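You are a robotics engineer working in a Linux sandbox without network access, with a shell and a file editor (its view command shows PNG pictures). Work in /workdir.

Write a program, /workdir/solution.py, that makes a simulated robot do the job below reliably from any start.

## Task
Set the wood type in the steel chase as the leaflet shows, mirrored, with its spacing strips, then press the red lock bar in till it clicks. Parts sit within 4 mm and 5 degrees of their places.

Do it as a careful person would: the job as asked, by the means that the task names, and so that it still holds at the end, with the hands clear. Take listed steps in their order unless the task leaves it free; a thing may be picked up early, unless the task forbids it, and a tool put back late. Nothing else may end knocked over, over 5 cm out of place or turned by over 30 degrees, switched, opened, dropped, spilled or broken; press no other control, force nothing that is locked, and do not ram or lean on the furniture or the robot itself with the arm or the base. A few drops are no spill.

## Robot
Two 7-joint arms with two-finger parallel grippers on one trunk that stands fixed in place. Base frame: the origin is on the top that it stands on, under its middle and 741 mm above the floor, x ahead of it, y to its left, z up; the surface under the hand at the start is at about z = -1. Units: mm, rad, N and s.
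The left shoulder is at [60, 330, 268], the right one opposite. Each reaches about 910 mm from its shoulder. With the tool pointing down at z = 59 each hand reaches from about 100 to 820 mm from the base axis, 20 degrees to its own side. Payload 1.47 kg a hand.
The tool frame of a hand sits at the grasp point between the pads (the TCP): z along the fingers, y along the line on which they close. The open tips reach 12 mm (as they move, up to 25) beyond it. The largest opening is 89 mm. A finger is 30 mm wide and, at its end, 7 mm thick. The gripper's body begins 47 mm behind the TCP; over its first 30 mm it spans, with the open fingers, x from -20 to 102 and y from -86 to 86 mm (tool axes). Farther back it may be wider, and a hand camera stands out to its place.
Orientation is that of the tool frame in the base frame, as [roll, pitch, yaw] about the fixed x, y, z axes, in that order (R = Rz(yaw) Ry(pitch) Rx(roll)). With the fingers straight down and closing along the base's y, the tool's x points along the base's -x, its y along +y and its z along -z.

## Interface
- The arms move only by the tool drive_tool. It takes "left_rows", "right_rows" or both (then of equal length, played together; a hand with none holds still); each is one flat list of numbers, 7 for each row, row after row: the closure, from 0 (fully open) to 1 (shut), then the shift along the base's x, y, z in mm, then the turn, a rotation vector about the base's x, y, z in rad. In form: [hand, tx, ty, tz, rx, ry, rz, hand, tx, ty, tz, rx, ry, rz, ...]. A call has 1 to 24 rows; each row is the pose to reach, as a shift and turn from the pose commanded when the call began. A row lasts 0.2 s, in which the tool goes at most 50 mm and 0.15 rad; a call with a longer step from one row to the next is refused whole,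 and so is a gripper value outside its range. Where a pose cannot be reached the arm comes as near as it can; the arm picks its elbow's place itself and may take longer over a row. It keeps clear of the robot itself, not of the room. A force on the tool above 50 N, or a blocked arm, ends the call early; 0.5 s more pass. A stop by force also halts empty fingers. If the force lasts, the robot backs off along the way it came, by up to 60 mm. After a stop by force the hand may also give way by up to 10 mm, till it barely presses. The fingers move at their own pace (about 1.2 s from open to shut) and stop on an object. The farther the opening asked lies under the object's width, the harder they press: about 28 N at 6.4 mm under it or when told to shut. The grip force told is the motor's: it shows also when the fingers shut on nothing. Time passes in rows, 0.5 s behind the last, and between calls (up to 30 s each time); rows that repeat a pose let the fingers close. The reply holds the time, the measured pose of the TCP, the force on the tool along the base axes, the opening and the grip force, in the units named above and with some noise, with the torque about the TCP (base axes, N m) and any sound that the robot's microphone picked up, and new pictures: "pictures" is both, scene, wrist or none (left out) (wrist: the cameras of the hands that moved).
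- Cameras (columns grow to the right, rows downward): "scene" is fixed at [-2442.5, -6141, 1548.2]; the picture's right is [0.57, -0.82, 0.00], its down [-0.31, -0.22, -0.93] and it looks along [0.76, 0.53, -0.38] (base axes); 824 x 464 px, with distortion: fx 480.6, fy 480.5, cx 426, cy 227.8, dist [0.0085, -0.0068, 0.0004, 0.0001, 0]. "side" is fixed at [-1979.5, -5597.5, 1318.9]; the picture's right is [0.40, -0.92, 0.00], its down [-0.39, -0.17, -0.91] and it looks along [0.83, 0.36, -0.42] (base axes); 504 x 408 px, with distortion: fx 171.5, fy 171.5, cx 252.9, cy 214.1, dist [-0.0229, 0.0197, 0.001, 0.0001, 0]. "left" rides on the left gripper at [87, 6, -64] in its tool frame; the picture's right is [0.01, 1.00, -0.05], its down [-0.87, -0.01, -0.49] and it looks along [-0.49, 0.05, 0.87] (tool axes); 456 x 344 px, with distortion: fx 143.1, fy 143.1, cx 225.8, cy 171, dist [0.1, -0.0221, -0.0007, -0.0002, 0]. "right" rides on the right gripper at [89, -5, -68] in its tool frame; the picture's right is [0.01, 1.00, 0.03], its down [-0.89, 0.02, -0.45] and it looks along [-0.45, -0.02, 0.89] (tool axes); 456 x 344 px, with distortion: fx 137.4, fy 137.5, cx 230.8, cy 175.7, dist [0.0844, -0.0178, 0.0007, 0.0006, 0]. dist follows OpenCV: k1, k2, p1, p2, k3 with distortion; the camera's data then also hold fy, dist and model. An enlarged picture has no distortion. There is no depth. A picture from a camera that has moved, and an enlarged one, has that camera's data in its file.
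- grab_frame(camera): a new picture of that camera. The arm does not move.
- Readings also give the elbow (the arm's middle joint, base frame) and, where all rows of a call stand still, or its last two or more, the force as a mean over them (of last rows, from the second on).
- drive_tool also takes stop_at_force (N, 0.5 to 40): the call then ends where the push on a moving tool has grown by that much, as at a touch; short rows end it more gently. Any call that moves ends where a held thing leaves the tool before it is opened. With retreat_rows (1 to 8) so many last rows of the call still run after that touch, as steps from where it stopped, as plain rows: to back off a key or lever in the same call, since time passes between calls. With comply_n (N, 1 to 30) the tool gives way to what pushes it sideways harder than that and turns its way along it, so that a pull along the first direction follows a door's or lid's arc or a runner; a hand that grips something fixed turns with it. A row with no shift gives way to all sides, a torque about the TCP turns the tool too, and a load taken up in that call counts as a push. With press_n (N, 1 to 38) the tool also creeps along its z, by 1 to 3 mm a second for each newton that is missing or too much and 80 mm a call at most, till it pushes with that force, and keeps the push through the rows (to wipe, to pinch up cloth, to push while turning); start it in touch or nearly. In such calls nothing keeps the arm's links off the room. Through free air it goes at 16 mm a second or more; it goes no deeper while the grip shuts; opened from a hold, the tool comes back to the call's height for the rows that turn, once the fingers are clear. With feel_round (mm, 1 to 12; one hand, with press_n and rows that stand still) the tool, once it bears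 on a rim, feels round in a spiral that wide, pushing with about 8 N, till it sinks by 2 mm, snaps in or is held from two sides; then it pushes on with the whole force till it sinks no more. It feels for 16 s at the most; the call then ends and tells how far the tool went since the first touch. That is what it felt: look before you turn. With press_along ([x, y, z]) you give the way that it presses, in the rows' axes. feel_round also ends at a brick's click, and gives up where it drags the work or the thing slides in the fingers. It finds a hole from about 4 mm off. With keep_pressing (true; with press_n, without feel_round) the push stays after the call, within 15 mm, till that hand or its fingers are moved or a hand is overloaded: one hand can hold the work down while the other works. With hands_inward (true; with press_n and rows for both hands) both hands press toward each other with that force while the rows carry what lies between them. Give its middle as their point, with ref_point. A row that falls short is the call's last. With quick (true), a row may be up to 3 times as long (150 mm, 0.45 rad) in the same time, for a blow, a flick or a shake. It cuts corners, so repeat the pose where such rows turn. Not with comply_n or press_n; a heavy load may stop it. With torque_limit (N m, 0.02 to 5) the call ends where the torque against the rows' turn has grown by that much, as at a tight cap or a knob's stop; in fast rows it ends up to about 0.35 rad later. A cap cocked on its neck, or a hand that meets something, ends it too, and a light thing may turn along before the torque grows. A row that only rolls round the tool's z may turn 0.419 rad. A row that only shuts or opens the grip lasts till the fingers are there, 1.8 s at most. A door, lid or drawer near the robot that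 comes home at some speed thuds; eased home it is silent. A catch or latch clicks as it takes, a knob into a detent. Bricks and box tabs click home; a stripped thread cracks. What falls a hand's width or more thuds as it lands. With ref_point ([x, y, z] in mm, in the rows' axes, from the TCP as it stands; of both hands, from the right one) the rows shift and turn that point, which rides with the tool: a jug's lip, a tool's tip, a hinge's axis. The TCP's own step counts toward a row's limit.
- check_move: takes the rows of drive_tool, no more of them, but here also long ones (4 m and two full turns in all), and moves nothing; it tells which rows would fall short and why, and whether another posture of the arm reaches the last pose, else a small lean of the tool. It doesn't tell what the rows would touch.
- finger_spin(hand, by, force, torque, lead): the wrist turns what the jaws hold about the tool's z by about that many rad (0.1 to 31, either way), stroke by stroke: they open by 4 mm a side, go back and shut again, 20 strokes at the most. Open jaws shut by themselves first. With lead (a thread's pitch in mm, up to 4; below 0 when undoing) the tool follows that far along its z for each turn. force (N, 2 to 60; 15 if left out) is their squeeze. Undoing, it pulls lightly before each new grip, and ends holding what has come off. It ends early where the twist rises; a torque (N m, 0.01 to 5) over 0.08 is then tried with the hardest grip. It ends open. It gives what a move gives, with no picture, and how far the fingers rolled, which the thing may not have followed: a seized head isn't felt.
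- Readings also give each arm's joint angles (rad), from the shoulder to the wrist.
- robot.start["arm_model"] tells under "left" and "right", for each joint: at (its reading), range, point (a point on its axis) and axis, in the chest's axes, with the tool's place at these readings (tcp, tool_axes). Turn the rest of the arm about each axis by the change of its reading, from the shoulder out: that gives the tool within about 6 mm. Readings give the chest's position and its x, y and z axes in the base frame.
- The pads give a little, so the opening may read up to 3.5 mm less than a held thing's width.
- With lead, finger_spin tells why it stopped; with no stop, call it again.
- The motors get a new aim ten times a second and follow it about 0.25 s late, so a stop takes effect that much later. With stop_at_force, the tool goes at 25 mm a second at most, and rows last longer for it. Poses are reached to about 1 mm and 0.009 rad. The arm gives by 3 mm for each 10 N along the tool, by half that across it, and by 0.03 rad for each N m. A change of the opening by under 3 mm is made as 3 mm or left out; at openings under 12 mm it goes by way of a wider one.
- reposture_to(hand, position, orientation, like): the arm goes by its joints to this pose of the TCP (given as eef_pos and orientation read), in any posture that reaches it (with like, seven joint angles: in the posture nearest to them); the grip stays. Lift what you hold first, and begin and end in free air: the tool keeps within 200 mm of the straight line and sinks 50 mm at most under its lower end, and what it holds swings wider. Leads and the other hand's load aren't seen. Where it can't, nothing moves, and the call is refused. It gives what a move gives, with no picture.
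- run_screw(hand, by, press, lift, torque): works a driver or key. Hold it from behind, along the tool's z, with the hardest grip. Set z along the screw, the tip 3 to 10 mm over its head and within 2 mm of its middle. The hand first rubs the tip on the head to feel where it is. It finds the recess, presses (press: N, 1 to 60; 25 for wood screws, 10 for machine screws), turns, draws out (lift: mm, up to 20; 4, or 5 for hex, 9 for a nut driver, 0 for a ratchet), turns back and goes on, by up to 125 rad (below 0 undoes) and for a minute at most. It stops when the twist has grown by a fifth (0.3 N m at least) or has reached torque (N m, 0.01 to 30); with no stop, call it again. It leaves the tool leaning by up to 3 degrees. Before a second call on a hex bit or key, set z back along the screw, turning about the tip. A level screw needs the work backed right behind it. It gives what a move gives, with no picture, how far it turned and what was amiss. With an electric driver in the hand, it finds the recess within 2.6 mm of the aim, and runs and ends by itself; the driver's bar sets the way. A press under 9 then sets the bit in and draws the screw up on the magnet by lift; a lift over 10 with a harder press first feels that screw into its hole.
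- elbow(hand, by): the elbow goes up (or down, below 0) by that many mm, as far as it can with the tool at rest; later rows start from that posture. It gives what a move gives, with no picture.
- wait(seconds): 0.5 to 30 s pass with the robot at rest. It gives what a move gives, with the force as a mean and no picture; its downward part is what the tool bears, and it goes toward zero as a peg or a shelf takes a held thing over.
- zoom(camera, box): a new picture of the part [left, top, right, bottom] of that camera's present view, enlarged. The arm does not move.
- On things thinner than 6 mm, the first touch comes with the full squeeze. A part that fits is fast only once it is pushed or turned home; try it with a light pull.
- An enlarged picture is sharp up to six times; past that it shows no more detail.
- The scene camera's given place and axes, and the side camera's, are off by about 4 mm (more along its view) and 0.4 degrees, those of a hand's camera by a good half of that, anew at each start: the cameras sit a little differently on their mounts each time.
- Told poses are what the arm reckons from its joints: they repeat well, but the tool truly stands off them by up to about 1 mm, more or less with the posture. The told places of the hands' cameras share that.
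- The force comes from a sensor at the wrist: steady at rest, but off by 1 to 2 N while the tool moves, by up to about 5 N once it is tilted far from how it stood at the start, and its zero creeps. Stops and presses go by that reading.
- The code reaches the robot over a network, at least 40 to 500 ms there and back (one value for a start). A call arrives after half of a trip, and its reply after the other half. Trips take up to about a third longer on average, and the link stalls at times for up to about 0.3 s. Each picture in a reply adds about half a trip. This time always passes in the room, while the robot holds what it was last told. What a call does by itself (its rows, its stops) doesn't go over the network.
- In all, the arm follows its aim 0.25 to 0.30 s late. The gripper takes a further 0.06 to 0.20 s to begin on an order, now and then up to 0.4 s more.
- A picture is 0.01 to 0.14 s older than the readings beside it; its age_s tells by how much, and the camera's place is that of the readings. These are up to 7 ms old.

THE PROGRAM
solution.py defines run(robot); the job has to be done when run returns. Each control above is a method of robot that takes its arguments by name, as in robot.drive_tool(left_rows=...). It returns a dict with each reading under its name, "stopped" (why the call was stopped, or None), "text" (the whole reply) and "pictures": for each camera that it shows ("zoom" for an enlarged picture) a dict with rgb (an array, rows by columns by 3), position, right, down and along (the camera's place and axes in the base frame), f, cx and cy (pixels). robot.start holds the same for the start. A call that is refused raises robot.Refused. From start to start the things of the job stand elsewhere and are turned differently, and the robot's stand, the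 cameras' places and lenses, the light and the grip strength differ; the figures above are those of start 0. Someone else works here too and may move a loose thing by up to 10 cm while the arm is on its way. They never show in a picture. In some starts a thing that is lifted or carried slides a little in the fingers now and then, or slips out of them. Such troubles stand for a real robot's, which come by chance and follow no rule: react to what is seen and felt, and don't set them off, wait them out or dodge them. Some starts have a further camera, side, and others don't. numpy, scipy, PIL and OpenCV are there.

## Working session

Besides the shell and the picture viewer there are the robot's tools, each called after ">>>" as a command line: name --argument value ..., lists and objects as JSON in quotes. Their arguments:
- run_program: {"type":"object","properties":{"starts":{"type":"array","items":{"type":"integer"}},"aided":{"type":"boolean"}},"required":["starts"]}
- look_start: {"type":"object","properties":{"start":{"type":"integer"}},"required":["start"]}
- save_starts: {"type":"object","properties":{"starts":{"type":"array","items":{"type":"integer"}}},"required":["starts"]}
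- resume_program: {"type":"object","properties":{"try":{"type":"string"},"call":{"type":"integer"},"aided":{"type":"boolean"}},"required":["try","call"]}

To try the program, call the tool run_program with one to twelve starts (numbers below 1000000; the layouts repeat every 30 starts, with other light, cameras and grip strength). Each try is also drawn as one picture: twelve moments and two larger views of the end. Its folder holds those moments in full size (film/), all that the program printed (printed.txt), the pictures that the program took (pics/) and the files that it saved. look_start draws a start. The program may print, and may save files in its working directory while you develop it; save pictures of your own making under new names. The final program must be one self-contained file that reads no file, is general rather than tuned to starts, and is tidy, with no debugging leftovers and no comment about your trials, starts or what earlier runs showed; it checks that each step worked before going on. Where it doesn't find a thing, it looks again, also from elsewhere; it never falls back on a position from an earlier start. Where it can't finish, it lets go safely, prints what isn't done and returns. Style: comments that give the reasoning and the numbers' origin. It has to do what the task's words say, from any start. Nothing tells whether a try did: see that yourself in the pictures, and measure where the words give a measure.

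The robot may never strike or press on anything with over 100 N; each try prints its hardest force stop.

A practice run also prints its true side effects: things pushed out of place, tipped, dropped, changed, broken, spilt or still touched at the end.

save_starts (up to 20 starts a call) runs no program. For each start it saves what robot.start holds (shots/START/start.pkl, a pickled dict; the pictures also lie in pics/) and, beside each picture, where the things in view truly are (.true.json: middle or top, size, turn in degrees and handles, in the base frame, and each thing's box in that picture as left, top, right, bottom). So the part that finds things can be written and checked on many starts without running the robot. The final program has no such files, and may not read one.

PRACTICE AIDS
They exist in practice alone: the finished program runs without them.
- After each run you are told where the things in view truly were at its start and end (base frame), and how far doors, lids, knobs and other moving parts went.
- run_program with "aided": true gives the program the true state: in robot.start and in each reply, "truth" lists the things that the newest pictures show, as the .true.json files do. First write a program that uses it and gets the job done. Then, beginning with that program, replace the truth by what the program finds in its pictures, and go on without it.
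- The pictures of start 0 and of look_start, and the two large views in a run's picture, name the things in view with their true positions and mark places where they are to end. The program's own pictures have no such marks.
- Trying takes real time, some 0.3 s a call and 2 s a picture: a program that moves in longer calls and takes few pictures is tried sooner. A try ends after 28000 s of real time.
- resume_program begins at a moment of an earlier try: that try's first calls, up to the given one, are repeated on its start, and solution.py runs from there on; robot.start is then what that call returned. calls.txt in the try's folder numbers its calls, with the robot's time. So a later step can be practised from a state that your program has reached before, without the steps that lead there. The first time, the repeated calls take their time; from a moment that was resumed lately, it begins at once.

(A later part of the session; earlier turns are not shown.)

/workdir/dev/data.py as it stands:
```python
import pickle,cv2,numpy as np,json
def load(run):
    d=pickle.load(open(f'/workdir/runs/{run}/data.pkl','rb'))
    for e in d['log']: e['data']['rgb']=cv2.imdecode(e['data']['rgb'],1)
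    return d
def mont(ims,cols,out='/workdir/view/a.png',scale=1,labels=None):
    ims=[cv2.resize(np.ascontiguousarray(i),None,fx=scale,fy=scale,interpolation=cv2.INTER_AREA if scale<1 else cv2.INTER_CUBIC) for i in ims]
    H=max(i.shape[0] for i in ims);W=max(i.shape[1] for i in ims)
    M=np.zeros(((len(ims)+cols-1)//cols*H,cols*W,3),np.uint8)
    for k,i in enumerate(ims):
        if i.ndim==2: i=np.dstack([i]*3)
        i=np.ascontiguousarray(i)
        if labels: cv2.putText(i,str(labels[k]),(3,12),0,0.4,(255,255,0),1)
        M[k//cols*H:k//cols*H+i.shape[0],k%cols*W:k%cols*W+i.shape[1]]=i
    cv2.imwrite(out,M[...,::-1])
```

```bash
cd /workdir && cat src/60_job.py
```

```text
# --------------------------------------------------------------------------------------
# The job
# --------------------------------------------------------------------------------------

RELEASE = 7.0  # how far the fingers open in the chase; more would push on the type


class Grip:
    """A way to take a part: the tool's pose in the part's frame, the width gripped and the
    opening before. tips is the middle between the fingertips, at the height of their
    lowest corner, seen from the stand: the face on which the part is to be laid down."""

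    def __init__(self, tips, width, turn, tilt=0.0, slack=13, stand=pose()):
        self.tips, self.width, self.gap, self.stand = tips, width, width + slack, stand
        self.awkwardness = 1.2 * abs(tilt) + norm(tips[:2]) / 100
        self.tool = (stand @ raised(pose(*tips, rz=turn), PAD_HALF * abs(np.sin(tilt)))
                     @ pose(ry=tilt) @ DOWN @ pose(z=-tip_reach(width - 2)))


def setting_grips(kind):
    """The grips with which a part can go into the chase. Those that lean, or are off the
    middle, are for a chase that stands close to the robot."""
    if kind.name in TYPE:  # above the strips, and not past the side that meets the last letter
        places, y, z, width, slack = [max(0, PAD_HALF + 1.5 - kind.size[0] / 2)], 0, 13.5, 42, 13
    elif kind.name == "lock bar":  # so high on its handle that the fingers' backs clear the type
        places, y, z, width, slack = [0], -4, 15, 12, 8
    else:
        places, y, z, width, slack = [0, -45, 45], 0, 3, 20, 13
    for way, turn in ((1, 0), (-1, np.pi)):
        yield from (Grip((x, y, z), width, turn, 0, slack) for x in places)
        # A leaning pad grips with its lower corner, which is 9 mm off its middle.
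        yield from (Grip((-9 * np.sign(tilt) * way, y, min(z, 13.5)), width, turn, tilt, slack)
                    for tilt in (-0.8, -0.5, 0.5, 0.8))


def fetching_grips(kind):
    """Grips to bring a part out from where no setting grip can take it: narrow, high and
    offset ones for a crowd, and leaning ones for the robot's foot. By leaning one way and
    then the other, the hand also turns fallen type over, a quarter turn at a time."""
    for stand, (length, depth, height) in kind.stands():
        if kind.name in TYPE:
            sides = [((depth, length)[quarter % 2], quarter * np.pi / 2) for quarter in range(4)]
            leaning, upright = [(0, 0, 6)], [(x, 0, z) for x in (0, -8, 8) for z in (6, height - 8.5)]
        else:
            sides, z = [(depth, 0), (depth, np.pi)], 3 if height < depth else height - 7
            leaning, upright = [(x, 0, z) for x in (0, -35, 35)], [(x, 0, z) for x in range(-45, 46, 15)]
        for width, turn in sides:
            yield from (Grip(tips, width, turn, tilt, 13, stand) for tips in leaning for tilt in np.arange(-7, 6) * 0.15)
            yield from (Grip(apply(pose(rz=turn), tips), width, turn, 0, 6, stand) for tips in upright)


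def ways_to_lay(part):
    """The poses in which a part can be let go over a place, the most upright first. A long
    part on its edge can't be turned flat in the hand, but topples once it leans by 0.55."""
    turns = [inv(stand) for stand, _ in part.kind.stands()]
    if part.name not in TYPE:
        turns += [pose(rx=roll) @ turn for turn in turns[1:] for roll in (-0.65, 0.65)]
    for turn in sorted(turns, key=lean_of):
        corners = apply(turn, part.corners())
        yield pose(*-corners.mean(0)[:2], -corners[:, 2].min()) @ turn


class Job(Bench):
    # Taking and laying down.

    def room_at_slot(self, arm, slot, tool, width):
        """The room for the hand at a slot, with the tool at this pose on the part. The chase
        and the parts don't count: the fingers are meant to come close to them."""
        way = self.way_in(slot)
        tools = [self.chase.where @ at @ tool for at in (raised(way[0], -26), way[-1])]
        return self.room_at(arm, tools, width + RELEASE, [self.chase, *self.parts]).min()

    def setters(self, slot):
        """The best arms and grips for putting a part into its slot, each with a cost."""
        options = [(self.room_at_slot(arm, slot, grip.tool, grip.width), arm, grip)
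                   for arm in self.arms for grip in setting_grips(KINDS[slot.name])]
        options = [(grip.awkwardness - room, arm, grip) for room, arm, grip in options if room > TIGHT]
        least = min((cost for cost, *_ in options), default=0)
        return [option for option in options if option[0] < least + 0.4]

    def room_for_taking(self, slot, arm, grip, lies, places):
        """The room for a grip on a part that lies in this pose on each of the places. On the
        lock bar's handle the fingers just fit beside the set type."""
        but = [slot.part, *(other.part for other in self.filled() if slot.name == "lock bar")]
        return self.room_at(arm, [place @ lies @ grip.tool for place in places], grip.gap, but)

    def choose_grip(self, slot):
        """An arm and a grip that can also set the part, or else ones that can fetch it."""
        part, options = slot.part, []
        for cost, arm, grip in self.setters(slot):
            room = self.room_for_taking(slot, arm, grip, pose(), [part.where])[0]
            if room > TIGHT:
                cost += apart(part.where, pose(*arm.shoulder)) / 2000 + 0.2 * (arm is not self.busy)
                options.append((cost - room, arm, grip))
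        if not options:
            grips = [grip for grip in fetching_grips(part.kind) if lean_of(part.where @ grip.tool @ DOWN) < MOST_LEAN]
            for arm, gap in itertools.product(self.arms, {grip.gap for grip in grips}):
                some = [grip for grip in grips if grip.gap == gap]
                tools = [part.where @ grip.tool for grip in some]
                for grip, tool, room in zip(some, tools, self.room_at(arm, tools, gap)):
                    cost = 2 * lean_of(grip.stand) + max(lean_of(tool @ DOWN), grip.awkwardness) + grip.tips[2] / 40
                    options += [(cost - room, arm, grip)] * bool(room > TIGHT)
        if options:
            return min(options, key=lambda option: option[0])[1:]
        # The map may be out of date, or every grip may have failed by bad luck.
        for arm in self.arms:
            arm.mishaps.clear()
        self.search(part, part.where)
        raise Trouble(f"no hand can get at the {part.name}")

    def pick(self, slot):
        part = slot.part
        arm, grip = self.choose_grip(slot)
        planned, trusted = part.where @ grip.tool, part.confirmed
        if grip.gap < arm.gap:
            arm.set_gap(grip.gap)
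        self.travel(arm, way_up(planned)[1])
        arm.set_gap(grip.gap)
        self.sight(arm, part)
        if self.remedy(slot) != self.pick:
            return
        tool = part.where @ grip.tool
        rooms = self.room_at(arm, [tool, planned], grip.gap)
        if angle_between(tool, planned) > 0.5 or rooms[0] < min(TIGHT, rooms[1]) - 0.1:
            raise Trouble(f"the {part.name} lies otherwise than it seemed")
        back, above = way_up(tool)
        if arm.drive(raised(above, -8), back, tool, step=DESCENT, stop_at_force=6)["stopped"]:
            arm.mishaps.append(tool)
            arm.drive(back, above, step=12)
            raise Trouble(f"the fingers met something on the way down to the {part.name}")
        arm.set_gap(grip.width - 8)  # the full squeeze
        if abs(arm.gap - grip.width + 1) > 3.5:
            self.let_go(arm, max(grip.gap, arm.gap + 6))
            raise Trouble(f"the fingers missed the {part.name}")
        arm.held, arm.hold = part, inv(grip.tool)
        if not self.sight_held(arm) and not (trusted or part.is_confirmed()):
            arm.held = None
            self.let_go(arm, grip.gap)
            self.search_again(part)
        if self.in_chase(part, part.where):  # straight up, so as not to drag its neighbours along
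            back = raised(tool, 30)
        arm.drive(back, above, step=12)

    def let_go(self, arm, gap):
        if arm.held:
            arm.held.where = arm.tool @ arm.hold
        arm.held = None
        arm.set_gap(gap)
        arm.drive(*way_up(arm.aim), step=12)

    def free_places(self, part):
        """Poses for a part on the bare table, the handiest first. Only what lies between
        other things is sure to be table."""
        known = [thing.where[:2, 3] for thing in self.lying()] + [arm.shoulder[:2] for arm in self.arms]
        hull = cv2.convexHull(np.float32(known))
        places = [pose(x, y, self.busy.table, rz=turn * np.pi / 4)
                  for x in range(100, 600, 25) for y in range(-600, 601, 25) for turn in range(8)
                  if cv2.pointPolygonTest(hull, (x, y), True) > 20]
        points = np.array([apply(place, part.balls()[:, :3]) for place in places])
        free = np.min([box_distance(points, solid).min(1) for solid in self.solids() + self.feet()], 0) - 4
        costs = [apart(place, self.busy.aim) + apart(place, self.chase.where) / 2 - 8 * min(space, 40)
                 for place, space in zip(places, free)]
        return [places[i] for i in np.argsort(costs) if free[i] > 12]

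    def best_place(self, arm, places, tool, next_grips):
        """The first of the places where there is ample room for the tool at this pose on it, and
        then for one of the next grips; or else the best one, if any."""
        place, best = None, 0
        for some in (places[i:i + 60] for i in range(0, min(len(places), 1500), 60)):
            here = self.room_at(arm, [raised(at, 2) @ tool for at in some], arm.gap + 12)
            then = np.max([np.full(len(some), 0.01)] + [room_for(some) for room_for in next_grips], 0)
            rooms = np.minimum(here, then).clip(None, 0.55) * (here > TIGHT)
            if rooms.max() > best:
                place, best = some[rooms.argmax()], rooms.max()
            if best > 0.5:
                break
        return place

    def set_aside(self, arm):
        """Lay the held part as upright as the grip allows, and where a hand can take it again:
        to set it, or else to turn it over further."""
        part = arm.held
        slot = next(slot for slot in self.slots if slot.part is part)
        places, balls = self.free_places(part), hand_balls(arm.gap + 12)
        for way in ways_to_lay(part):
            tool, lies = way @ inv(arm.hold), way if part.name in TYPE else pose()
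            if lean_of(tool @ DOWN) > MOST_LEAN or min(apply(tool, balls[:, :3])[:, 2] - balls[:, 3]) < -1:
                continue
            grips = [option[1:] for option in self.setters(slot)]
            if lean_of(lies) > 1:
                grips = [(other, grip) for other in self.arms for grip in fetching_grips(part.kind)
                         if lean_of(grip.stand) < lean_of(lies) - 1 and 0.6 < lean_of(lies @ grip.tool @ DOWN) < 0.9]
            place = self.best_place(arm, places, tool, [partial(self.room_for_taking, slot, *grip, lies) for grip in grips])
            if place is not None:
                break
        else:
            raise GiveUp(f"there is no free place for the {part.name}")
        self.travel(arm, raised(place @ tool, HOVER))
        self.sight_held(arm)
        tool = place @ way @ inv(arm.hold)
        arm.drive(raised(tool, HOVER - 8), raised(tool, 1), step=DESCENT, stop_at_force=5)
        if arm.tool[2, 3] > tool[2, 3] + 10:
            arm.mishaps += [tool] * 2
            arm.drive(raised(tool, HOVER), step=12)
            self.recognise(self.look_round(place))
            raise Trouble(f"something lay where the {part.name} was to be laid down")
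        arm.held, part.where = None, place @ lies
        self.let_go(arm, arm.gap + 12)

    def empty_hands(self):
        if self.holder():
            self.set_aside(self.holder())

    def search(self, thing, near):
        """A search goes high and far, so nothing is taken along."""
        self.empty_hands()
        super().search(thing, near)

    # Setting.

    def way_in(self, slot):
        """The poses, in the chase's frame, through which a part goes in. The play is hardly
        more than the arm's scatter, so a part comes down clear of its neighbours and then
        slides up to them; where it fills a gap, it finds one side first."""
        def at(x, y, z):
            return pose(x, y, z) @ slot.seat

        over = RIM - BED + 2
        if slot.name in TYPE and slot.free[0]:
            return [at(3, -3, 27), at(3, -3, 2), at(-0.6, 0.6, 2), at(-0.3, 0.3, 1)]
        if slot.name in TYPE:  # rubbing on the last letter does no harm, but the wall would stop it
            return [at(4, -3, 27), at(4, -3, over), at(-0.8, -3, over), at(0.4, -3, over),
                    at(0.4, -3, 2), at(0.9, 0.6, 2), at(0.9, 0.3, 1)]

        # Long parts go in with one end dipped, strips with room for a finger beside them.
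        length = KINDS[slot.name].size[0]
        play, lane = {"green strip": (1, at(20, 0, 0)), "brown strip": (2, at(0, -20, 0)),
                      "lock bar": (2, at(0, -1, 0))}[slot.name]

        def dipped(clear, z, slope, y=0.0):
            return lane @ pose(clear - (length + play) / 2, y, z, ry=-slope) @ pose(length / 2)

        way = [dipped(4, 8, 0.06), dipped(-0.8, 8, 0.06), dipped(-0.8, 8, 0), dipped(play / 2, 8, 0)]
        if slot.name == "lock bar":  # it passes the type first, and rests 1.5 mm high on its catch
            return [dipped(4, 27, 0.06, -3), dipped(4, over, 0.06, -3), dipped(4, over, 0.06, 1.5),
                    dipped(4, over, 0.06), *way, dipped(play / 2, 2.5, 0)]
        return [dipped(4, 27, 0.06), *way, dipped(play / 2, 1, 0)]

    def can_set(self, arm, slot):
        """Whether the part sits in the fingers so that they fit into the chase with it."""
        tool = inv(arm.hold)
        pad = apply(tool, [(x, 0, tip_reach(arm.gap) - back) for x in range(-15, 16, 5) for back in (0, 4, 8)])
        fits = arm.held is slot.part and lean_of(tool @ DOWN) < 0.92 and abs(tool[1, 1]) > 0.9
        if slot.name in TYPE:
            fits &= pad[:, 2].min() > 11 and all(pad[pad[:, 2] < 22, 0] > -slot.part.kind.size[0] / 2 - 1)
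        elif slot.name == "lock bar":
            fits &= pad[:, 2].min() > 10
        return fits and self.room_at_slot(arm, slot, tool, arm.gap) > TIGHT / 2

    def set_in(self, arm, slot):
        way = self.way_in(slot)
        above = raised(way[0], HOVER - way[0][2, 3])
        self.travel(arm, self.chase.where @ above @ inv(arm.hold))
        self.sight(arm, self.chase)
        self.sight_held(arm)
        if not self.can_set(arm, slot):
            raise Trouble(f"the {slot.name} slid in the fingers")
        above, *tools = (self.chase.where @ at @ inv(arm.hold) for at in (above, *way))
        arm.drive(*tools, step=DESCENT, stop_at_force=14)
        if arm.tool[2, 3] > tools[-1][2, 3] + 5:
            arm.drive(raised(arm.aim, above[2, 3] - arm.aim[2, 3]), step=8)
            slot.catches += 1
            if slot.catches % 2 == 0:
                self.review()
            raise Trouble(f"the {slot.name} caught on something")
        self.let_go(arm, arm.gap + RELEASE)

    def misfit(self, slot):
        """How a part lies off its seat: its shift along the chase's axes, its turn and its lean."""
        seen = inv(self.chase.where) @ slot.part.where
        folds = 2 * np.pi / slot.part.kind.period
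        return *(seen - slot.seat)[:3, 3], wrap((yaw_of(seen) - yaw_of(slot.seat)) * folds) / folds, lean_of(seen)

    def remedy(self, slot):
        """What a measured part still needs; None if it is within the 2 mm of play and 3 degrees
        of its seat. What is left after pushing it to the stop is mostly the cameras' error, so
        the limits then widen, but keep under the 4 mm and 5 degrees that are asked for."""
        x, y, z, turn, lean = self.misfit(slot)
        if not (-4 < x < 28 and -28 < y < 4) or abs(z) > 3.5 or abs(turn) > 0.2 or lean > 0.04:
            return self.pick
        if slot.name == "lock bar":
            return self.pick if max(x, -y) > 4 else None
        lag = max(*slot.free * [x, -y], 42 * abs(turn))
        return self.push_home if lag > 2.2 + 0.4 * min(slot.pushes, 3) else None

    def poke(self, tips, length=0.0):
        """Bring shut fingers above a pose of their tips in the chase's frame, and look at the
        chase. Where room is short the hand leans, but never toward that pose's y, which is
        the way it will push for some length. Returns the arm, and its tool's pose in the chase's frame."""
        tools = [tips @ pose(0, 0, 7 * np.sin(back), back, side) @ pose(-PAD_HALF * np.sign(side), 0, tip_reach(0))
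                 @ pose(rz=turn) @ DOWN for back in (0, 0.4) for side in (0, -0.45, 0.45) for turn in (0, np.pi)]
        options = []
        for arm in self.arms:
            rooms = np.min([self.room_at(arm, self.chase.where @ pose(*tips[:3, 1] * far) @ tools, 0,
                                         [self.chase, *self.parts]) for far in (0, length)], 0)
            options += [(min(2 * room, 1) + 0.2 * (arm is self.busy) - lean_of(tool @ DOWN)
                         - 0.03 * angle_between(arm.aim, self.chase.where @ tool), arm, tool)
                        for tool, room in zip(tools, rooms)]
        _, arm, tool = max(options, key=lambda option: option[0])
        arm.set_gap(0)
        self.travel(arm, self.chase.where @ raised(tool, HOVER))
        self.sight(arm, self.chase)
        return arm, tool

    def push_home(self, slot):
        """Push a part that lies on the bed to the left or to the top, whichever is farther."""
        x, y, *_ = self.misfit(slot)
        axis = np.argmax(np.where(slot.free, [x, -y], -np.inf))
        way = np.array([(-1, 0, 0), (0, 1, 0)][axis])
        lies = inv(self.chase.where) @ slot.part.where
        back, home = (min(apply(where, slot.part.corners()) @ way) for where in (lies, slot.seat))
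        tips = pose(*lies[:2, 3], RIM + 2.5 if slot.name in TYPE else BED + 6, rz=(np.pi / 2, 0)[axis])
        tips[axis, 3] = (back - 11) * way[axis]  # a finger is 7 thick, and comes down 4 clear
        length = home - back + 4
        arm, tool = self.poke(tips, length)

        def along(length, height=0):
            return self.chase.where @ pose(*way * length + [0, 0, height]) @ tool

        if not arm.drive(along(0, HOVER - 8), along(0), step=DESCENT, stop_at_force=6)["stopped"]:
            if not arm.drive(along(length - 2), step=DESCENT, stop_at_force=6)["stopped"]:
                arm.drive(along(length + 4), step=FEELING, stop_at_force=6)
            length = min(length, (inv(self.chase.where) @ arm.tool - tool)[:3, 3] @ way)
            arm.drive(along(length - 4), step=5)
            slot.part.where = self.chase.where @ pose(*way * max(length - 4, 0)) @ lies
            slot.pushes += 1
        arm.drive(raised(arm.aim, HOVER + 10))

    def advance(self, slot):
        """Do the next thing that a slot needs. True once its part is seen on its seat."""
        arm, part = self.holder(), slot.part
        if arm and self.can_set(arm, slot):
            self.set_in(arm, slot)
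        elif arm:
            self.set_aside(arm)
        elif part.where is None:
            self.search(part, self.busy.aim)
        elif apart(part.where, self.chase.where @ slot.seat) > 40:
            self.pick(slot)
        else:
            if apart(self.busy.aim, part.where) > 45 or lean_of(self.busy.aim @ DOWN) > 0.6:
                arm = self.viewer(part.where)
                self.hover_near(arm, part.where, 110, np.clip(arm.polar(arm.aim)[3], -2.1, 2.1))
            self.sight(self.busy, self.chase)
            self.sight(self.busy, part)
            remedy = self.remedy(slot)
            if remedy:
                remedy(slot)
            else:
                slot.offset = inv(self.chase.where @ slot.seat) @ part.where
        return slot.offset is not None

    def fill(self, slot):
        if slot.part is None:  # of two like parts, the nearer one
            taken = [other.part for other in self.slots]
            slot.part = min((part for part in self.parts if part.name == slot.name and part not in taken),
                            key=lambda part: np.inf if part.where is None else apart(part.where, self.chase.where))
        self.insist(partial(self.advance, slot), 40, f"the {slot.name} could not be set")

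    def review(self):
        """Measure all that is set once more, and put right what has shifted. The last part
        comes first, since pushing it takes the others along."""
        self.empty_hands()
        pictures = self.look_round(self.chase.where)
        fit = self.measure(pictures, self.chase, [self.chase.where], reaches=(2.5, 1.5, 1))
        if fit.score < 0.6:
            self.search_again(self.chase)
        self.put(self.chase, fit.where)
        shifted = []
        for slot in self.filled():
            part = slot.part
            fit = self.measure(pictures, part, [part.where])
            if fit.score < 0.7:  # it can only have gone to the right, or down
                shifts = {(x * slot.free[0], -y * slot.free[1]) for x in (0, 7, 14) for y in (0, 7, 14)}
                fit = self.measure(pictures, part, [self.chase.where @ pose(*shift) @ slot.seat for shift in shifts])
            if fit.seen > 0.5 and (slot.name in TYPE or fit.score > 0.8):  # strips show little between the type
                part.where, slot.offset = fit.where, inv(self.chase.where @ slot.seat) @ fit.where
                if fit.score < 0.6 or self.remedy(slot):
                    slot.offset, slot.pushes = None, 0
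                    shifted.append(slot)
        for slot in reversed(shifted):
            self.fill(slot)

    def lock(self):
        """Press on the lock bar's handle with shut fingers. True once the click was heard."""
        slot = self.slots[-1]
        arm, tool = self.poke(slot.seat @ pose(*slot.offset[:2, 3]) @ pose(0, -4, 21))
        tool = self.chase.where @ tool
        if not arm.drive(raised(tool, HOVER - 8), raised(tool, 6), step=DESCENT, stop_at_force=6)["stopped"]:
            arm.drive(raised(tool, -3), step=FEELING, stop_at_force=3)
            if arm.tool[2, 3] > tool[2, 3] - 2:
                arm.drive(*[arm.aim] * 15, press_n=38, press_along=[0, 0, -1])  # a catch takes up to about 35 N
                if not arm.clicked:
                    arm.drive(raised(arm.aim, -GIVE * (45 - arm.force[2])), step=FEELING)
        with suppress(Trouble):
            arm.drive(*way_up(tool), step=8)
        return any(arm.clicked for arm in self.arms)

    # The whole.

    def insist(self, step, tries, failure):
        """Repeat a step till it doesn't return False or run into trouble."""
        for _ in range(tries):
            try:
                if step() is not False:
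                    return
            except (Trouble, self.robot.Refused) as trouble:
                print(f"Trying again: {trouble}.")
        raise GiveUp(failure)

    def make_ready(self):
        """Take both hands up and to their sides, find everything, and check the cameras."""
        for arm in self.arms:
            arm.drive(raised(arm.aim, max(ALOFT - arm.aim[2, 3], 0)), step=45)
        for arm in sorted(self.arms, key=lambda arm: -arm.side * arm.aim[1, 3]):
            self.park(arm)
        self.survey()
        if any(thing.where is None for thing in self.things):
            self.survey(300, -np.pi / 2)
        if self.chase.where is None:
            raise Trouble("the chase was not seen")
        for arm in self.arms[::-1]:
            if not arm.calibrated:
                self.calibrate(arm)
        for thing in self.lying():
            thing.where[2, 3] = self.busy.table

    def work(self):
        self.insist(self.make_ready, 5, "the chase could not be found and measured")
        for slot in self.slots[:-1]:
            self.fill(slot)
        self.insist(self.review, 3, "the forme could not be checked")
        self.fill(self.slots[-1])
        self.insist(self.lock, 6, "the lock bar did not click")

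    def stand_down(self):
        """Lay down what is held, if need be right where it is, and take the hands clear."""
        arm = self.holder()
        if arm and self.chase.where is not None:
            with suppress(Trouble, GiveUp):
                self.set_aside(arm)
        if arm and arm.held:
            with suppress(Trouble):
                height = apply(arm.tool @ arm.hold, arm.held.corners())[:, 2].min() - arm.table
                arm.drive(raised(arm.aim, -height), step=DESCENT, stop_at_force=4)
                self.let_go(arm, arm.gap + RELEASE)
        if self.busy:
            with suppress(Trouble):
                self.park(self.busy)


def run(robot):
    job = Job(robot)
    try:
        job.work()
        print("The forme is set, and the lock bar has clicked.")
    except GiveUp as reason:
        undone = [f"set the {slot.name}" for slot in job.slots if slot.offset is None] + ["lock the forme"]
        print(f"Giving up: {reason}. Still to do: {', '.join(undone)}.")
    finally:
        job.stand_down()
```

```bash
cd /workdir && cat dev/base.py dev/spy.py dev/drops.py dev/t20.py
```

```text
import sys,glob,types
sys.path.insert(0,'/workdir/dev')
from data import *
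for f in sorted(glob.glob('/workdir/src/*.py')): exec(compile(open(f).read(),f,'exec'))
np.set_printoptions(suppress=True,precision=2,linewidth=200)
def arms_for(run):
    s=int(run.split('start')[1]); f=f'/workdir/runs/{run}/start.pkl'; st=pickle.load(open(f if glob.glob(f) else f'/workdir/shots/{s}/start.pkl','rb'))
    r=types.SimpleNamespace(start=st)
    return {n:Arm(r,n) for n in('left','right')}
def tpose(t): return pose(t['centre'][0],t['centre'][1],t['foot_top_z'][0],rz=np.radians(t['yaw']))
def draw(pic,outline,where,scale=1,im=None,blockers=(),reach=1.5):
    if im is None: im=cv2.resize(np.clip(np.nan_to_num(pic.rgb)*1.3,0,255).astype(np.uint8),None,fx=scale,fy=scale,interpolation=cv2.INTER_CUBIC)
    e=Edges(pic,pic.visible(outline,where,blockers),where,reach,True)
    for p in pic.project(apply(where,silhouette(outline,apply(inv(where),pic.camera[:3,3]))['point']))[0]:
        if np.abs(p).max()<5000: cv2.circle(im,tuple(np.round((p+.5)*scale-.5).astype(int).tolist()),1,(255,0,255),-1)
    for p,h in zip(e.marks,e.hits(where)): cv2.circle(im,tuple(np.round((p+.5)*scale-.5).astype(int).tolist()),1,(0,255,0) if h else (255,255,0),-1)
    return im
def survey_pics(run):
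    d=load(run);A=arms_for(run)
    L=[e for e in d['log'] if e['tag']=='survey']
    return [Picture([a['data'],b['data']],A[a['arm']]) for a,b in zip(L[::2],L[1::2])],d['truth'],A
def u8(rgb,g=1.3): return np.clip(np.nan_to_num(rgb)*g,0,255).astype(np.uint8)
def kname(t):
    n=t['name']
    if 'letter' in n: return n[-1].upper()
    for k,v in(('star','star'),('green','green strip'),('brown','brown strip'),('lock','lock bar'),('chase','chase'),('leaflet','leaflet'),('tin','tin'),('proof','proof pad')):
        if k in n: return v
def kpose(t): return tpose(t)@pose(rz=np.pi/2*(kname(t)=='green strip'))
def layout(s):
    T={}
    for f in glob.glob(f'/workdir/shots/{s}/pics/*.true.json'):
        j=json.load(open(f))
        for t in (j if isinstance(j,list) else j.get('things',[])):
            if 'centre' in t and kname(t): T[t['name'],tuple(t['centre'])]=t
    return list(T.values())
def tile(run,n):
    p=f'/workdir/runs/{run}/pics/{n:03d}_zoom' if isinstance(n,int) else n[:-5]
    d=json.load(open(p+'.json')); d['rgb']=cv2.imread(p+'.png')[...,::-1].copy(); return d
def tiles_of(run): return sorted(glob.glob(f'/workdir/runs/{run}/pics/*_zoom.json'))
def run_survey(run):
    A=arms_for(run); F=tiles_of(run)[:28]
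    return [Picture([tile(run,a),tile(run,b)],A['left' if i<7 else 'right']) for i,(a,b) in enumerate(zip(F[::2],F[1::2]))],A
def call_tile(run,n):
    """the zoom picture of spy call number n"""
    L=[l for l in open(f'/workdir/runs/{run}/log.txt') if l[0]=='[']
    other={int(l[1:].split()[0]) for l in L if ' . ' in l[:22] or 'REFUSED' in l}
    k=sum(1 for i in range(1,n) if i not in other)
    return tile(run,sorted(tiles_of(run),key=lambda f:int(f.split('/')[-1].split('_')[0]))[k])
import re
def nums(s): return [float(x) for x in re.findall(r'-?\d+\.?\d*',s)]
def logged_pic(run,n):
    A=arms_for(run);last={};arm=None
    for l in open(f'/workdir/runs/{run}/log.txt'):
        if l[0]!='[' or int(l[1:].split()[0])>=n: break
        b=l[11:].split()
        if b[0]=='CAL': v=nums(l[11:]); A[b[1]].mount_error=pose(*v[1:4],*np.array(v[4:7])/1000)
        if b[0]=='.': arm=A['left' if b[2]=='l' else 'right']; arm.gap=float(b[b.index('gap')+1])
        if b[0]=='sight': v=nums(l[l.index('[',11):]); last[l[11:l.index('[',11)].strip()[8:]]=pose(*v[:3],*np.array(v[3:6])/1000)
    return Picture([call_tile(run,n)],arm),last
def job_at(run,n):
    """the job's state and pictures at the look_round that ended with call n"""
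    d=pickle.load(open(f'/workdir/runs/{run}/round{n}.pkl','rb')); s=int(run.split('start')[1])
    f=f'/workdir/runs/{run}/start.pkl'
    st=pickle.load(open(f if glob.glob(f) else f'/workdir/shots/{s}/start.pkl','rb'))
    J=Job(types.SimpleNamespace(start=st)); a=J.arms[d['arm']=='right']; J.busy=a
    for b in J.arms:
        b.table=d['table']; b.tool=b.aim=b.from_polar(b.side*1.9,380,ALOFT,b.side*np.pi/2); b.joints=b.solve(b.tool)[0][0]
    a.mount_error=d['error']; a.gap=d['gap']
    for t,w in zip(J.things,d['wheres']): t.where=w
    for x,(i,o) in zip(J.slots,d['slots']): x.part=None if i is None else J.things[i]; x.offset=o
    L=[l for l in open(f'/workdir/runs/{run}/log.txt') if l[0]=='[']
    other={int(l[1:].split()[0]) for l in L if ' . ' in l[:22] or 'REFUSED' in l}
    Z=[i for i in range(1,n+1) if i not in other][-2*d['count']:]
    pics=[Picture([call_tile(run,i),call_tile(run,j)],a) for i,j in zip(Z[::2],Z[1::2])]
    return J,pics,d
def showfit(J,pic,thing,f,scale=1): return draw(pic,J.outline_of(thing,f.where),f.where,scale,blockers=J.blockers(thing))
def why(J,arm,joints,in_hand,but=()):
    centres, radii = arm.balls(joints, in_hand); other=J.arms[arm is J.arms[0]]
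    oc,orr=other.balls(other.joints[None], hand_balls(other.gap)[:7]); out=[]
    d=norm(centres[:,:,None]-oc[:,None],axis=-1)-radii[:,None]-orr; out.append((d.min()/30,'other',np.unravel_index(d.argmin(),d.shape)))
    d=norm(centres[:,10:,None]-centres[:,None,:5],axis=-1)-radii[10:,None]-radii[:5]; out.append((d.min()/15,'self',np.unravel_index(d.argmin(),d.shape)))
    ob=[(s,15,f'foot{i}') for i,s in enumerate(J.feet())]+[(drum(pose(*other.shoulder[:2]),62,360),45,'column')]+[(s,30 if t.kind.size[2]>40 else 8,t.name) for t in J.lying(*but) for s in t.solids()]
    for s,c,n in ob:
        d=box_distance(centres[:,5:],s)-radii[5:]; i=np.unravel_index(d.argmin(),d.shape); out.append((d.min()/c,n,(i[0],i[1]+5)))
    return [(round(float(a),2),b,tuple(map(int,c))) for a,b,c in sorted(out,key=lambda o:o[0])[:3]]
def empty_job(chase,s=21):
    J=Job(types.SimpleNamespace(start=pickle.load(open(f'/workdir/shots/{s}/start.pkl','rb')))); J.chase.where=chase; J.busy=J.arms[0]
    for b in J.arms:
        b.table=chase[2,3]; b.tool=b.aim=b.from_polar(b.side*1.9,380,ALOFT,b.side*np.pi/2); b.joints=b.solve(b.tool)[0][0]
    return J


# ---------------- development wrapper: logs every call and fit, never feeds truth to the job
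import pickle, time, traceback, sys
np.set_printoptions(suppress=True, precision=2, linewidth=220)
LOGF = open('log.txt', 'w'); TRUTH = {}; STATE = dict(n=0, t=0, job=None, depth=0); KEEP = []
def log(*a):
    print(f"[{STATE['n']:3d} {STATE['t']:5.0f}]" + ' ' * STATE['depth'], *a, file=LOGF, flush=True)
def kname(t):
    n = t['name']
    if 'letter' in n: return n[-1].upper()
    for k, v in (('star', 'star'), ('green', 'green strip'), ('brown', 'brown strip'), ('lock', 'lock bar'), ('chase', 'chase'), ('leaflet', 'leaflet'), ('tin', 'tin'), ('proof', 'proof pad')):
        if k in n: return v
def six(m): return f"{m[:3, 3]} {np.round(rotvec(m) * 1000)}"
class Spy:
    def __init__(s, r): s.r = r; s.start = r.start; s.Refused = r.Refused
    def __getattr__(s, n):
        def f(**k):
            STATE['n'] += 1
            try: rep = getattr(s.r, n)(**k)
            except s.r.Refused as e:
                log('  REFUSED', n, np.array(k.get('position', [])), e); raise
            STATE['t'] = rep.get('t', STATE['t'])
            if rep.get('truth') and n == 'zoom': TRUTH['now'] = rep['truth']
            if n != 'zoom':
                h = k.get('hand') or ('left' if 'left_rows' in k else 'right' if 'right_rows' in k else STATE['job'].busy.name)
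                extra = ' '.join(f'{a}: {b}' for a, b in rep.items() if not a.startswith(('left', 'right', 'chest', 'head')) and a not in ('t', 'text', 'pictures', 'truth', 'stops so far') and b)
                if 'stopped' in extra: extra = rep['stopped'].split(';')[0] + ' '.join(f' {a}: {b}' for a, b in rep.items() if 'sound' in a or 'heard' in a)
                for junk in ('stopped: ', ' (left hand)', ' (right hand)', ' on the tool changed by as much as was asked'): extra = extra.replace(junk, '')
                log('  .', n[:5], h[0], len(k.get(h + '_rows', [])) // 7, np.array(rep[h + '_eef_pos']), 'F', np.array(rep[h + '_ft_force']), 'gap', rep[h + '_finger_gap'], extra or '')
            return rep
        return f
def wrap_method(cls, name, after=None):
    old = getattr(cls, name)
    def new(self, *a, **k):
        if not after: log(name, *[getattr(x, 'name', '') for x in a]); STATE['depth'] += 1
        t0 = time.process_time()
        try: r = old(self, *a, **k)
        except (Trouble, GiveUp) as e:
            log('TROUBLE', name, e); raise
        finally:
            if not after: STATE['depth'] -= 1
        if after: after(self, r, *a)
        return r
    setattr(cls, name, new)
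FITS = []
_fit = Fit.__init__
HELD = [0]
_look = Arm.look_at
def _look_new(self, p): HELD[0] = 0; return _look(self, p)
Arm.look_at = _look_new
def _fit_new(self, *a, **k): _fit(self, *a, **k); FITS.append(self); HELD[0] += 1; del FITS[:-60]
Fit.__init__ = _fit_new
def vs_truth(name, where):
    L = [t for t in TRUTH.get('now', []) if kname(t) == name]
    if not L: return ''
    c = apply(where, [0, 0, KINDS[name].size[2] / 2]); t = min(L, key=lambda t: norm(c - t['centre'])); f = 2 * np.pi / KINDS[name].period
    return f"err {c - t['centre']} {np.degrees(wrap((yaw_of(where) - np.radians(t['yaw']) - np.pi / 2 * (name == 'green strip')) * f) / f):.1f}deg tilt {t['tilt']}"
def fit_text(where):
    f = min(FITS, key=lambda f: np.abs(f.where - where)[:3, 3].max()); return f"score {f.score:.2f} weak {f.weakest:.2f} seen {f.seen:.2f}"
def after_sight(self, r, arm, thing, *a):
    slot = next((s for s in self.slots if s.part is thing), None)
    log('sight', arm.name[0], thing.name, six(thing.where), fit_text(thing.where), vs_truth(thing.name, thing.where),
        'MISFIT ' + str(np.array(self.misfit(slot)) * [1, 1, 1, 57.3, 57.3]) if slot and apart(thing.where, self.chase.where) < 110 else '')
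def after_held(self, r, arm):
    log('held', arm.held.name, 'tips', apply(inv(arm.hold), [0, 0, tip_reach(arm.gap)]), 'axis', inv(arm.hold)[:2, 2] * 1000, f'yaw {inv(arm.hold)[1, 0] * 1000:.0f}', fit_text(max(FITS[-HELD[0]:], key=lambda f: f.evidence).where), vs_truth(arm.held.name, arm.tool @ arm.hold))
def after_inspect(self, r, thing, place):
    f = LASTM[0]
    log('inspected', thing.name, r, six(thing.where) if thing.where is not None else 'NONE', f'lean {lean_of(f.where):.2f} score {f.score:.2f} ev {f.evidence} seen {f.seen:.2f}', vs_truth(thing.name, f.where))
LASTM = [None]
wrap_method(Bench, 'measure', lambda s, r, *a: LASTM.__setitem__(0, r))
wrap_method(Bench, 'inspect', after_inspect)
wrap_method(Job, 'review', lambda s, r: log('REVIEWED', *[f'{x.name[0]}{s.misfit(x)[0]:+.1f}{s.misfit(x)[1]:+.1f}' for x in s.filled()]))
wrap_method(Bench, 'sight', after_sight); wrap_method(Bench, 'sight_held', after_held)
wrap_method(Bench, 'calibrate', lambda s, r, arm: log('CAL', arm.name, 'table', round(arm.table, 2), six(arm.mount_error)))
wrap_method(Bench, 'recognise', lambda s, r, *a: log('recognised; missing', [t.name for t in s.things if t.where is None]))
wrap_method(Job, 'choose_grip', lambda s, r, *a: log('grip', r[0].name, 'tilt', round(lean_of(r[1].tool @ DOWN), 2), 'width', r[1].width, 'gap', r[1].gap, np.array(r[1].tips)))
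_round = Bench.look_round
def _round_new(self, place):
    pics = _round(self, place)
    pickle.dump(dict(place=place, n=STATE['n'], arm=self.busy.name, count=len(pics), table=self.busy.table, error=self.busy.mount_error, gap=self.busy.gap, truth=TRUTH.get('now'),
                     wheres=[t.where if t is not self.busy.held else None for t in self.things], slots=[(self.things.index(x.part) if x.part else None, x.offset) for x in self.slots]), open(f"round{STATE['n']}.pkl", 'wb'))
    return pics
Bench.look_round = _round_new
for n in ('search', 'survey', 'park', 'inspect'): wrap_method(Bench, n)
for n in ('pick', 'set_in', 'set_aside', 'push_home', 'lock', 'review', 'stand_down'): wrap_method(Job, n)
_init = Job.__init__
def _init_new(self, robot): pickle.dump({k: ({c: p for c, p in v.items() if c in ('left', 'right')} if k == 'pictures' else v) for k, v in robot.start.items()}, open('start.pkl', 'wb')); STATE['job'] = self; _init(self, robot)
Job.__init__ = _init_new
_run = run
_print = print
def print(*a, **k):
    if 'file' in k: return _print(*a, **k)
    if str(a[0]).startswith('Trying'): log('PRINT', *a); RETRY.append(a[0][14:].replace('the ', '').replace(' out of fingers', '').replace('had to be looked for', 'sought'))
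    else: _print(*[str(x)[:70] if 'Giving' in str(x) else x for x in a])
RETRY = []
def run(robot):
    t0 = time.time()
    try: _run(Spy(robot))
    except Exception: log(traceback.format_exc()); print('CRASH', traceback.format_exc()[-300:])
    log('real', round(time.time() - t0), 'cpu', round(time.process_time()))
    print('R:', *[f'{k}x{len(list(g))}'.replace('x1', '') for k, g in itertools.groupby(RETRY)][:14])
    print('set', sum(s.offset is not None for s in STATE['job'].slots), 'real', round(time.time() - t0), 'cpu', round(time.process_time()))


# stress test: parts are dropped on purpose
_set_in = Job.set_in; DROPPED = set(); RNG = [None]
def _drop(self, arm, slot):
    if RNG[0] is None: RNG[0] = np.random.default_rng(int(abs(self.chase.where[0, 3]) + SALT))
    rng = RNG[0]
    if id(slot) in DROPPED or rng.random() > 0.45:
        DROPPED.add(id(slot)); return _set_in(self, arm, slot)
    DROPPED.add(id(slot)); part = arm.held
    for _ in range(30):
        mode = rng.choice(['table', 'forme', 'onto'], p=[.4, .4, .2]); turn = pose(rz=rng.uniform(-3.1, 3.1))
        if mode == 'table':
            P = self.free_places(part); s = rng.choice([-1, 1])
            at = raised(P[rng.integers(min(len(P), 400))], 55) @ (pose(ry=s * 1.0) if part.name in TYPE else pose(rx=s * 1.1))
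        elif mode == 'forme': at = self.chase.where @ pose(rng.uniform(-100, 100), rng.uniform(-80, 85), HOVER + 4) @ turn
        else:
            L = [t for t in self.lying() if t.name in TYPE and not self.in_chase(t, t.where)]
            at = pose(*rng.normal(size=2) * 15, HOVER) @ L[rng.integers(len(L))].where @ turn
        if self.room_at(arm, [at @ inv(arm.hold)], arm.gap + 10, hover=0)[0] > .8: break
    else: return _set_in(self, arm, slot)
    self.travel(arm, at @ inv(arm.hold))
    arm.held = part.where = None; arm.set_gap(arm.gap + 12); log('DROP', part.name, mode, six(at))
    arm.drive(arm.aim @ pose(z=-25))
    raise Trouble(f"DROP {part.name[:5]}")
Job.set_in = _drop
SALT = 0
from base import *
run=sys.argv[1]; n=int(sys.argv[2])
J,pics,d=job_at(run,n)
ims=[u8(p.rgb) for p in pics]
mont(ims,1)
for t in d['truth'] or []: 
    if kname(t) in sys.argv[3:]: print(t)
```

```bash
cd /workdir && ls runs/020_start16/*.pkl runs/020_start17/*.pkl; grep -nE "DROP|inspected|PRINT|recognised" runs/020_start16/log.txt | cut -c1-200 | head -40; grep -nE "DROP|inspected|PRINT|recognised" runs/020_start17/log.txt | cut -c1-200 | head -70
```

```text
runs/020_start16/round141.pkl
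runs/020_start16/round188.pkl
runs/020_start16/round241.pkl
runs/020_start16/round277.pkl
runs/020_start16/round334.pkl
runs/020_start16/round343.pkl
runs/020_start16/round352.pkl
runs/020_start16/round361.pkl
runs/020_start16/round370.pkl
runs/020_start16/round379.pkl
runs/020_start16/round436.pkl
runs/020_start16/round445.pkl
runs/020_start16/round454.pkl
runs/020_start16/round463.pkl
runs/020_start16/round476.pkl
runs/020_start16/round488.pkl
runs/020_start16/round499.pkl
runs/020_start16/round509.pkl
runs/020_start16/round518.pkl
runs/020_start16/round527.pkl
runs/020_start16/start.pkl
runs/020_start17/round188.pkl
runs/020_start17/round298.pkl
runs/020_start17/round422.pkl
runs/020_start17/round468.pkl
runs/020_start17/round524.pkl
runs/020_start17/round533.pkl
runs/020_start17/round542.pkl
runs/020_start17/round551.pkl
runs/020_start17/round560.pkl
runs/020_start17/round569.pkl
runs/020_start17/round627.pkl
runs/020_start17/round636.pkl
runs/020_start17/round645.pkl
runs/020_start17/round697.pkl
runs/020_start17/round754.pkl
runs/020_start17/round763.pkl
runs/020_start17/round772.pkl
runs/020_start17/round781.pkl
runs/020_start17/round790.pkl
runs/020_start17/round799.pkl
runs/020_start17/round857.pkl
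runs/020_start17/round866.pkl
runs/020_start17/round876.pkl
runs/020_start17/round885.pkl
runs/020_start17/round895.pkl
runs/020_start17/round904.pkl
runs/020_start17/round914.pkl
runs/020_start17/round925.pkl
runs/020_start17/round934.pkl
runs/020_start17/round945.pkl
runs/020_start17/round954.pkl
runs/020_start17/round964.pkl
runs/020_start17/round973.pkl
runs/020_start17/round982.pkl
runs/020_start17/start.pkl
30:[ 53    60]  recognised; missing []
119:[131   243] DROP brown strip forme [346.91 -39.86  39.24] [   1.   -1. -573.]
121:[132   244] PRINT Trying again: DROP brown.
127:[141   254]   recognised; missing []
128:[141   254]   inspected brown strip True [345.65 -42.61   9.53] [   8.   32. 2532.] lean 0.03 score 0.99 ev 236 seen 1.00 err [ 0.73 -0.49  0.52] 0.1deg tilt 0
172:[178   323] DROP Y forme [354.72 -44.75  38.56] [ -2.   0. -65.]
174:[179   324] PRINT Trying again: DROP Y.
180:[188   333]   recognised; missing []
181:[188   333]   inspected Y True [361.22 -39.05   9.67] [  12.    8. -432.] lean 0.01 score 0.96 ev 184 seen 1.00 err [ 0.28 -1.2   0.17] 0.2deg tilt 0
233:[231   412] DROP R forme [213.33 -56.24  38.5 ] [   3.    4. 3031.]
235:[232   412] PRINT Trying again: DROP R.
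241:[241   423]   recognised; missing []
242:[241   423]   inspected R True [213.99 -57.06   9.26] [  12.   -5. 3036.] lean 0.01 score 0.99 ev 430 seen 0.97 err [ 1.08 -1.1  -0.24] -0.0deg tilt 0
274:[267   472] DROP U forme [ 204.76 -117.69   38.65] [ -2.   4. 121.]
276:[268   473] PRINT Trying again: DROP U.
282:[277   484]   recognised; missing ['U']
283:[277   484]   inspected U False NONE lean 0.36 score 0.38 ev -40 seen 1.00 err [71.76 -9.53 14.42] 52.1deg tilt 90
307:[325   534]   recognised; missing ['U']
312:[334   549]   recognised; missing ['U']
313:[334   549]   inspected U False NONE lean 1.54 score 0.26 ev -78 seen 0.44 err [116.52  14.43  17.55] 63.8deg tilt 90
318:[343   562]   recognised; missing ['U']
319:[343   562]   inspected U False NONE lean 0.38 score 0.36 ev -46 seen 1.00 err [93.8  59.39 21.61] -97.7deg tilt 90
324:[352   576]   recognised; missing ['U']
325:[352   576]   inspected U False NONE lean 0.07 score 0.47 ev -4 seen 1.00 err [74.23 25.24 12.6 ] -122.0deg tilt 90
330:[361   590]   recognised; missing []
331:[361   590]   inspected U False [ 224.17 -108.46   11.28] [ 147. 1566. -147.] lean 1.57 score 0.93 ev 132 seen 0.43 err [ 1.47 -0.6   0.39] -89.8deg tilt 90
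336:[370   603]   recognised; missing ['U']
337:[370   603]   inspected U False NONE lean 0.42 score 0.38 ev -41 seen 1.00 err [80.24  1.47 16.34] -29.5deg tilt 90
342:[379   616]   recognised; missing ['U']
343:[379   616]   inspected U False NONE lean 0.23 score 0.34 ev -76 seen 1.00 err [ 73.45 -34.97  19.68] -121.0deg tilt 90
367:[427   675]   recognised; missing ['U']
372:[436   689]   recognised; missing ['U']
373:[436   689]   inspected U False NONE lean 0.35 score 0.33 ev -71 seen 1.00 err [ 76.37 -10.56  18.65] 53.5deg tilt 90
378:[445   702]   recognised; missing ['U']
379:[445   702]   inspected U False NONE lean 0.15 score 0.25 ev -86 seen 1.00 err [79.4  28.94 18.51] -125.2deg tilt 90
384:[454   716]   recognised; missing ['U']
385:[454   716]   inspected U False NONE lean 0.37 score 0.60 ev 16 seen 1.00 err [84.8  19.99  4.27] 50.8deg tilt 90
390:[463   729]   recognised; missing ['U']
391:[463   729]   inspected U False NONE lean 0.35 score 0.69 ev 14 seen 0.25 err [47.97  4.35 19.3 ] 52.9deg tilt 90
400:[476   749]   recognised; missing ['U']
29:[ 52    52]  recognised; missing []
175:[178   307] DROP R forme [233.97  44.94  42.27] [   -5.    -1. -2889.]
177:[179   308] PRINT Trying again: DROP R.
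183:[188   317]   recognised; missing []
184:[188   317]   inspected R True [287.87  52.71  23.05] [ -85. 3140.   -0.] lean 3.13 score 0.99 ev 162 seen 0.41 err [-0.13 -0.29 -0.71] -179.9deg tilt 180
225:[220   384] PRINT Trying again: the right arm has no clear way.
241:[231   404] PRINT Trying again: the R lies otherwise than it seemed.
310:[287   508] DROP C table [300.   225.    50.74] [ -779.  -779. -1427.]
312:[288   509] PRINT Trying again: DROP C.
319:[298   520]   recognised; missing []
320:[298   520]   inspected C True [308.55 250.01   9.74] [-1482. -1006. -1482.] lean 1.59 score 0.96 ev 140 seen 0.47 err [-0.21 -0.3   0.74] -167.8deg tilt 90
458:[412   735] DROP K forme [394.44  67.9   41.21] [   8.   -4. 3051.]
460:[413   736] PRINT Trying again: DROP K.
466:[422   746]   recognised; missing []
467:[422   746]   inspected K True [393.87  61.49  11.7 ] [   4.   -9. 2673.] lean 0.01 score 0.88 ev 314 seen 1.00 err [-0.12 -0.59  0.2 ] 0.2deg tilt 0
512:[458   811] DROP E forme [299.72  -9.19  41.97] [    4.     4. -1713.]
514:[459   812] PRINT Trying again: DROP E.
520:[468   821]   recognised; missing ['E']
521:[468   821]   inspected E False NONE lean 0.18 score 0.35 ev -70 seen 1.00 err [-14.45 -26.44   5.52] 3.7deg tilt 62
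543:[515   868]   recognised; missing ['E']
548:[524   883]   recognised; missing ['E']
549:[524   883]   inspected E False NONE lean 0.26 score 0.34 ev -60 seen 1.00 err [ 10.33 -32.88   8.51] -2.8deg tilt 62
554:[533   894]   recognised; missing ['E']
555:[533   894]   inspected E False NONE lean 0.80 score 0.41 ev -68 seen 0.99 err [ 1.36  3.18 -2.54] -2.3deg tilt 62
560:[542   906]   recognised; missing []
561:[542   906]   inspected E False [296.29  -4.7   22.77] [ -984.  -776. -1710.] lean 1.08 score 0.88 ev 294 seen 0.98 err [0.25 0.02 0.15] -0.3deg tilt 62
566:[551   918]   recognised; missing ['E']
567:[551   918]   inspected E False NONE lean 0.05 score 0.36 ev -64 seen 1.00 err [  0.45 -29.18   5.54] 14.0deg tilt 62
572:[560   930]   recognised; missing ['E']
573:[560   930]   inspected E False NONE lean 0.22 score 0.42 ev -60 seen 0.94 err [ -7.78 -33.11   5.24] 11.6deg tilt 62
578:[569   942]   recognised; missing ['E']
579:[569   942]   inspected E False NONE lean 0.20 score 0.31 ev -88 seen 1.00 err [ 20.31 -52.32   5.01] -82.1deg tilt 62
603:[617   995]   recognised; missing ['E']
609:[627  1010]   recognised; missing ['E']
610:[627  1010]   inspected E False NONE lean 0.09 score 0.56 ev 8 seen 0.95 err [ 13.61 -46.12   5.21] 11.6deg tilt 62
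615:[636  1022]   recognised; missing []
616:[636  1022]   inspected E False [362.26  56.37  19.93] [-1978.  2326.  -105.] lean 3.03 score 0.63 ev 27 seen 0.36 err [  47.54 -264.58    1.5 ] 158.8deg tilt 0
621:[645  1034]   recognised; missing []
622:[645  1034]   inspected E False [295.95  -4.19  22.37] [ -982.  -774. -1708.] lean 1.08 score 0.87 ev 283 seen 0.99 err [-0.11  0.52 -0.22] 0.0deg tilt 62
674:[688  1111] PRINT Trying again: the E slipped out of the fingers.
680:[697  1121]   recognised; missing ['E']
681:[697  1121]   inspected E False NONE lean 0.25 score 0.33 ev -74 seen 1.00 err [-23.94 -50.03  22.83] 73.6deg tilt 0
705:[745  1170]   recognised; missing ['E']
710:[754  1183]   recognised; missing ['E']
711:[754  1183]   inspected E False NONE lean 0.11 score 0.42 ev -36 seen 1.00 err [  0.78 -54.01  22.53] 93.9deg tilt 0
716:[763  1195]   recognised; missing []
717:[763  1195]   inspected E False [290.81 -10.5   11.53] [  -36.    10. -1776.] lean 0.03 score 0.61 ev 17 seen 1.00 err [-14.85 -44.35  12.02] 90.2deg tilt 0
722:[772  1208]   recognised; missing ['E']
723:[772  1208]   inspected E False NONE lean 0.27 score 0.36 ev -63 seen 1.00 err [ 5.67  5.23 21.34] -1.3deg tilt 0
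728:[781  1220]   recognised; missing ['E']
729:[781  1220]   inspected E False NONE lean 0.21 score 0.46 ev -13 seen 1.00 err [29.67 -7.01 26.43] 20.3deg tilt 90
734:[790  1232]   recognised; missing ['E']
735:[790  1232]   inspected E False NONE lean 0.22 score 0.39 ev -38 seen 1.00 err [ 13.36 -63.5   21.33] 75.1deg tilt 0
740:[799  1245]   recognised; missing ['E']
741:[799  1245]   inspected E False NONE lean 0.20 score 0.42 ev -34 seen 1.00 err [ 5.98 -3.19 18.21] 2.2deg tilt 0
765:[847  1300]   recognised; missing ['E']
771:[857  1314]   recognised; missing []
772:[857  1314]   inspected E False [327.88 -31.97  16.32] [ 104.   56. 2965.] lean 0.08 score 0.74 ev 36 seen 1.00 err [ 22.72 -65.6   16.78] 1.9deg tilt 0
777:[866  1327]   recognised; missing ['E']
778:[866  1327]   inspected E False NONE lean 0.15 score 0.39 ev -50 seen 1.00 err [ -3.06 -62.    22.69] 91.9deg tilt 0
784:[876  1342]   recognised; missing []
785:[876  1342]   inspected E False [308.53  34.83  -0.1 ] [   0.    0. 2939.] lean 0.04 score 0.97 ev 67 seen 0.93 err [2.53 0.83 3.07] 0.4deg tilt 0
790:[885  1355]   recognised; missing ['E']
791:[885  1355]   inspected E False NONE lean 0.25 score 0.38 ev -54 seen 1.00 err [ 7.81 10.09 22.68] -1.4deg tilt 0
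797:[895  1369]   recognised; missing []
798:[895  1369]   inspected E False [302.02  48.75  14.08] [  42. -147. 2947.] lean 0.10 score 0.80 ev 46 seen 1.00 err [ 33.23 -12.41  14.52] -159.9deg tilt 90
803:[904  1381]   recognised; missing ['E']
804:[904  1381]   inspected E False NONE lean 0.05 score 0.36 ev -61 seen 1.00 err [ -7.03 -53.09  21.94] 88.2deg tilt 0
810:[914  1396]   recognised; missing ['E']
811:[914  1396]   inspected E False NONE lean 1.60 score 0.42 ev -27 seen 0.45 err [-34.1  237.29   0.63] 178.2deg tilt 90
```

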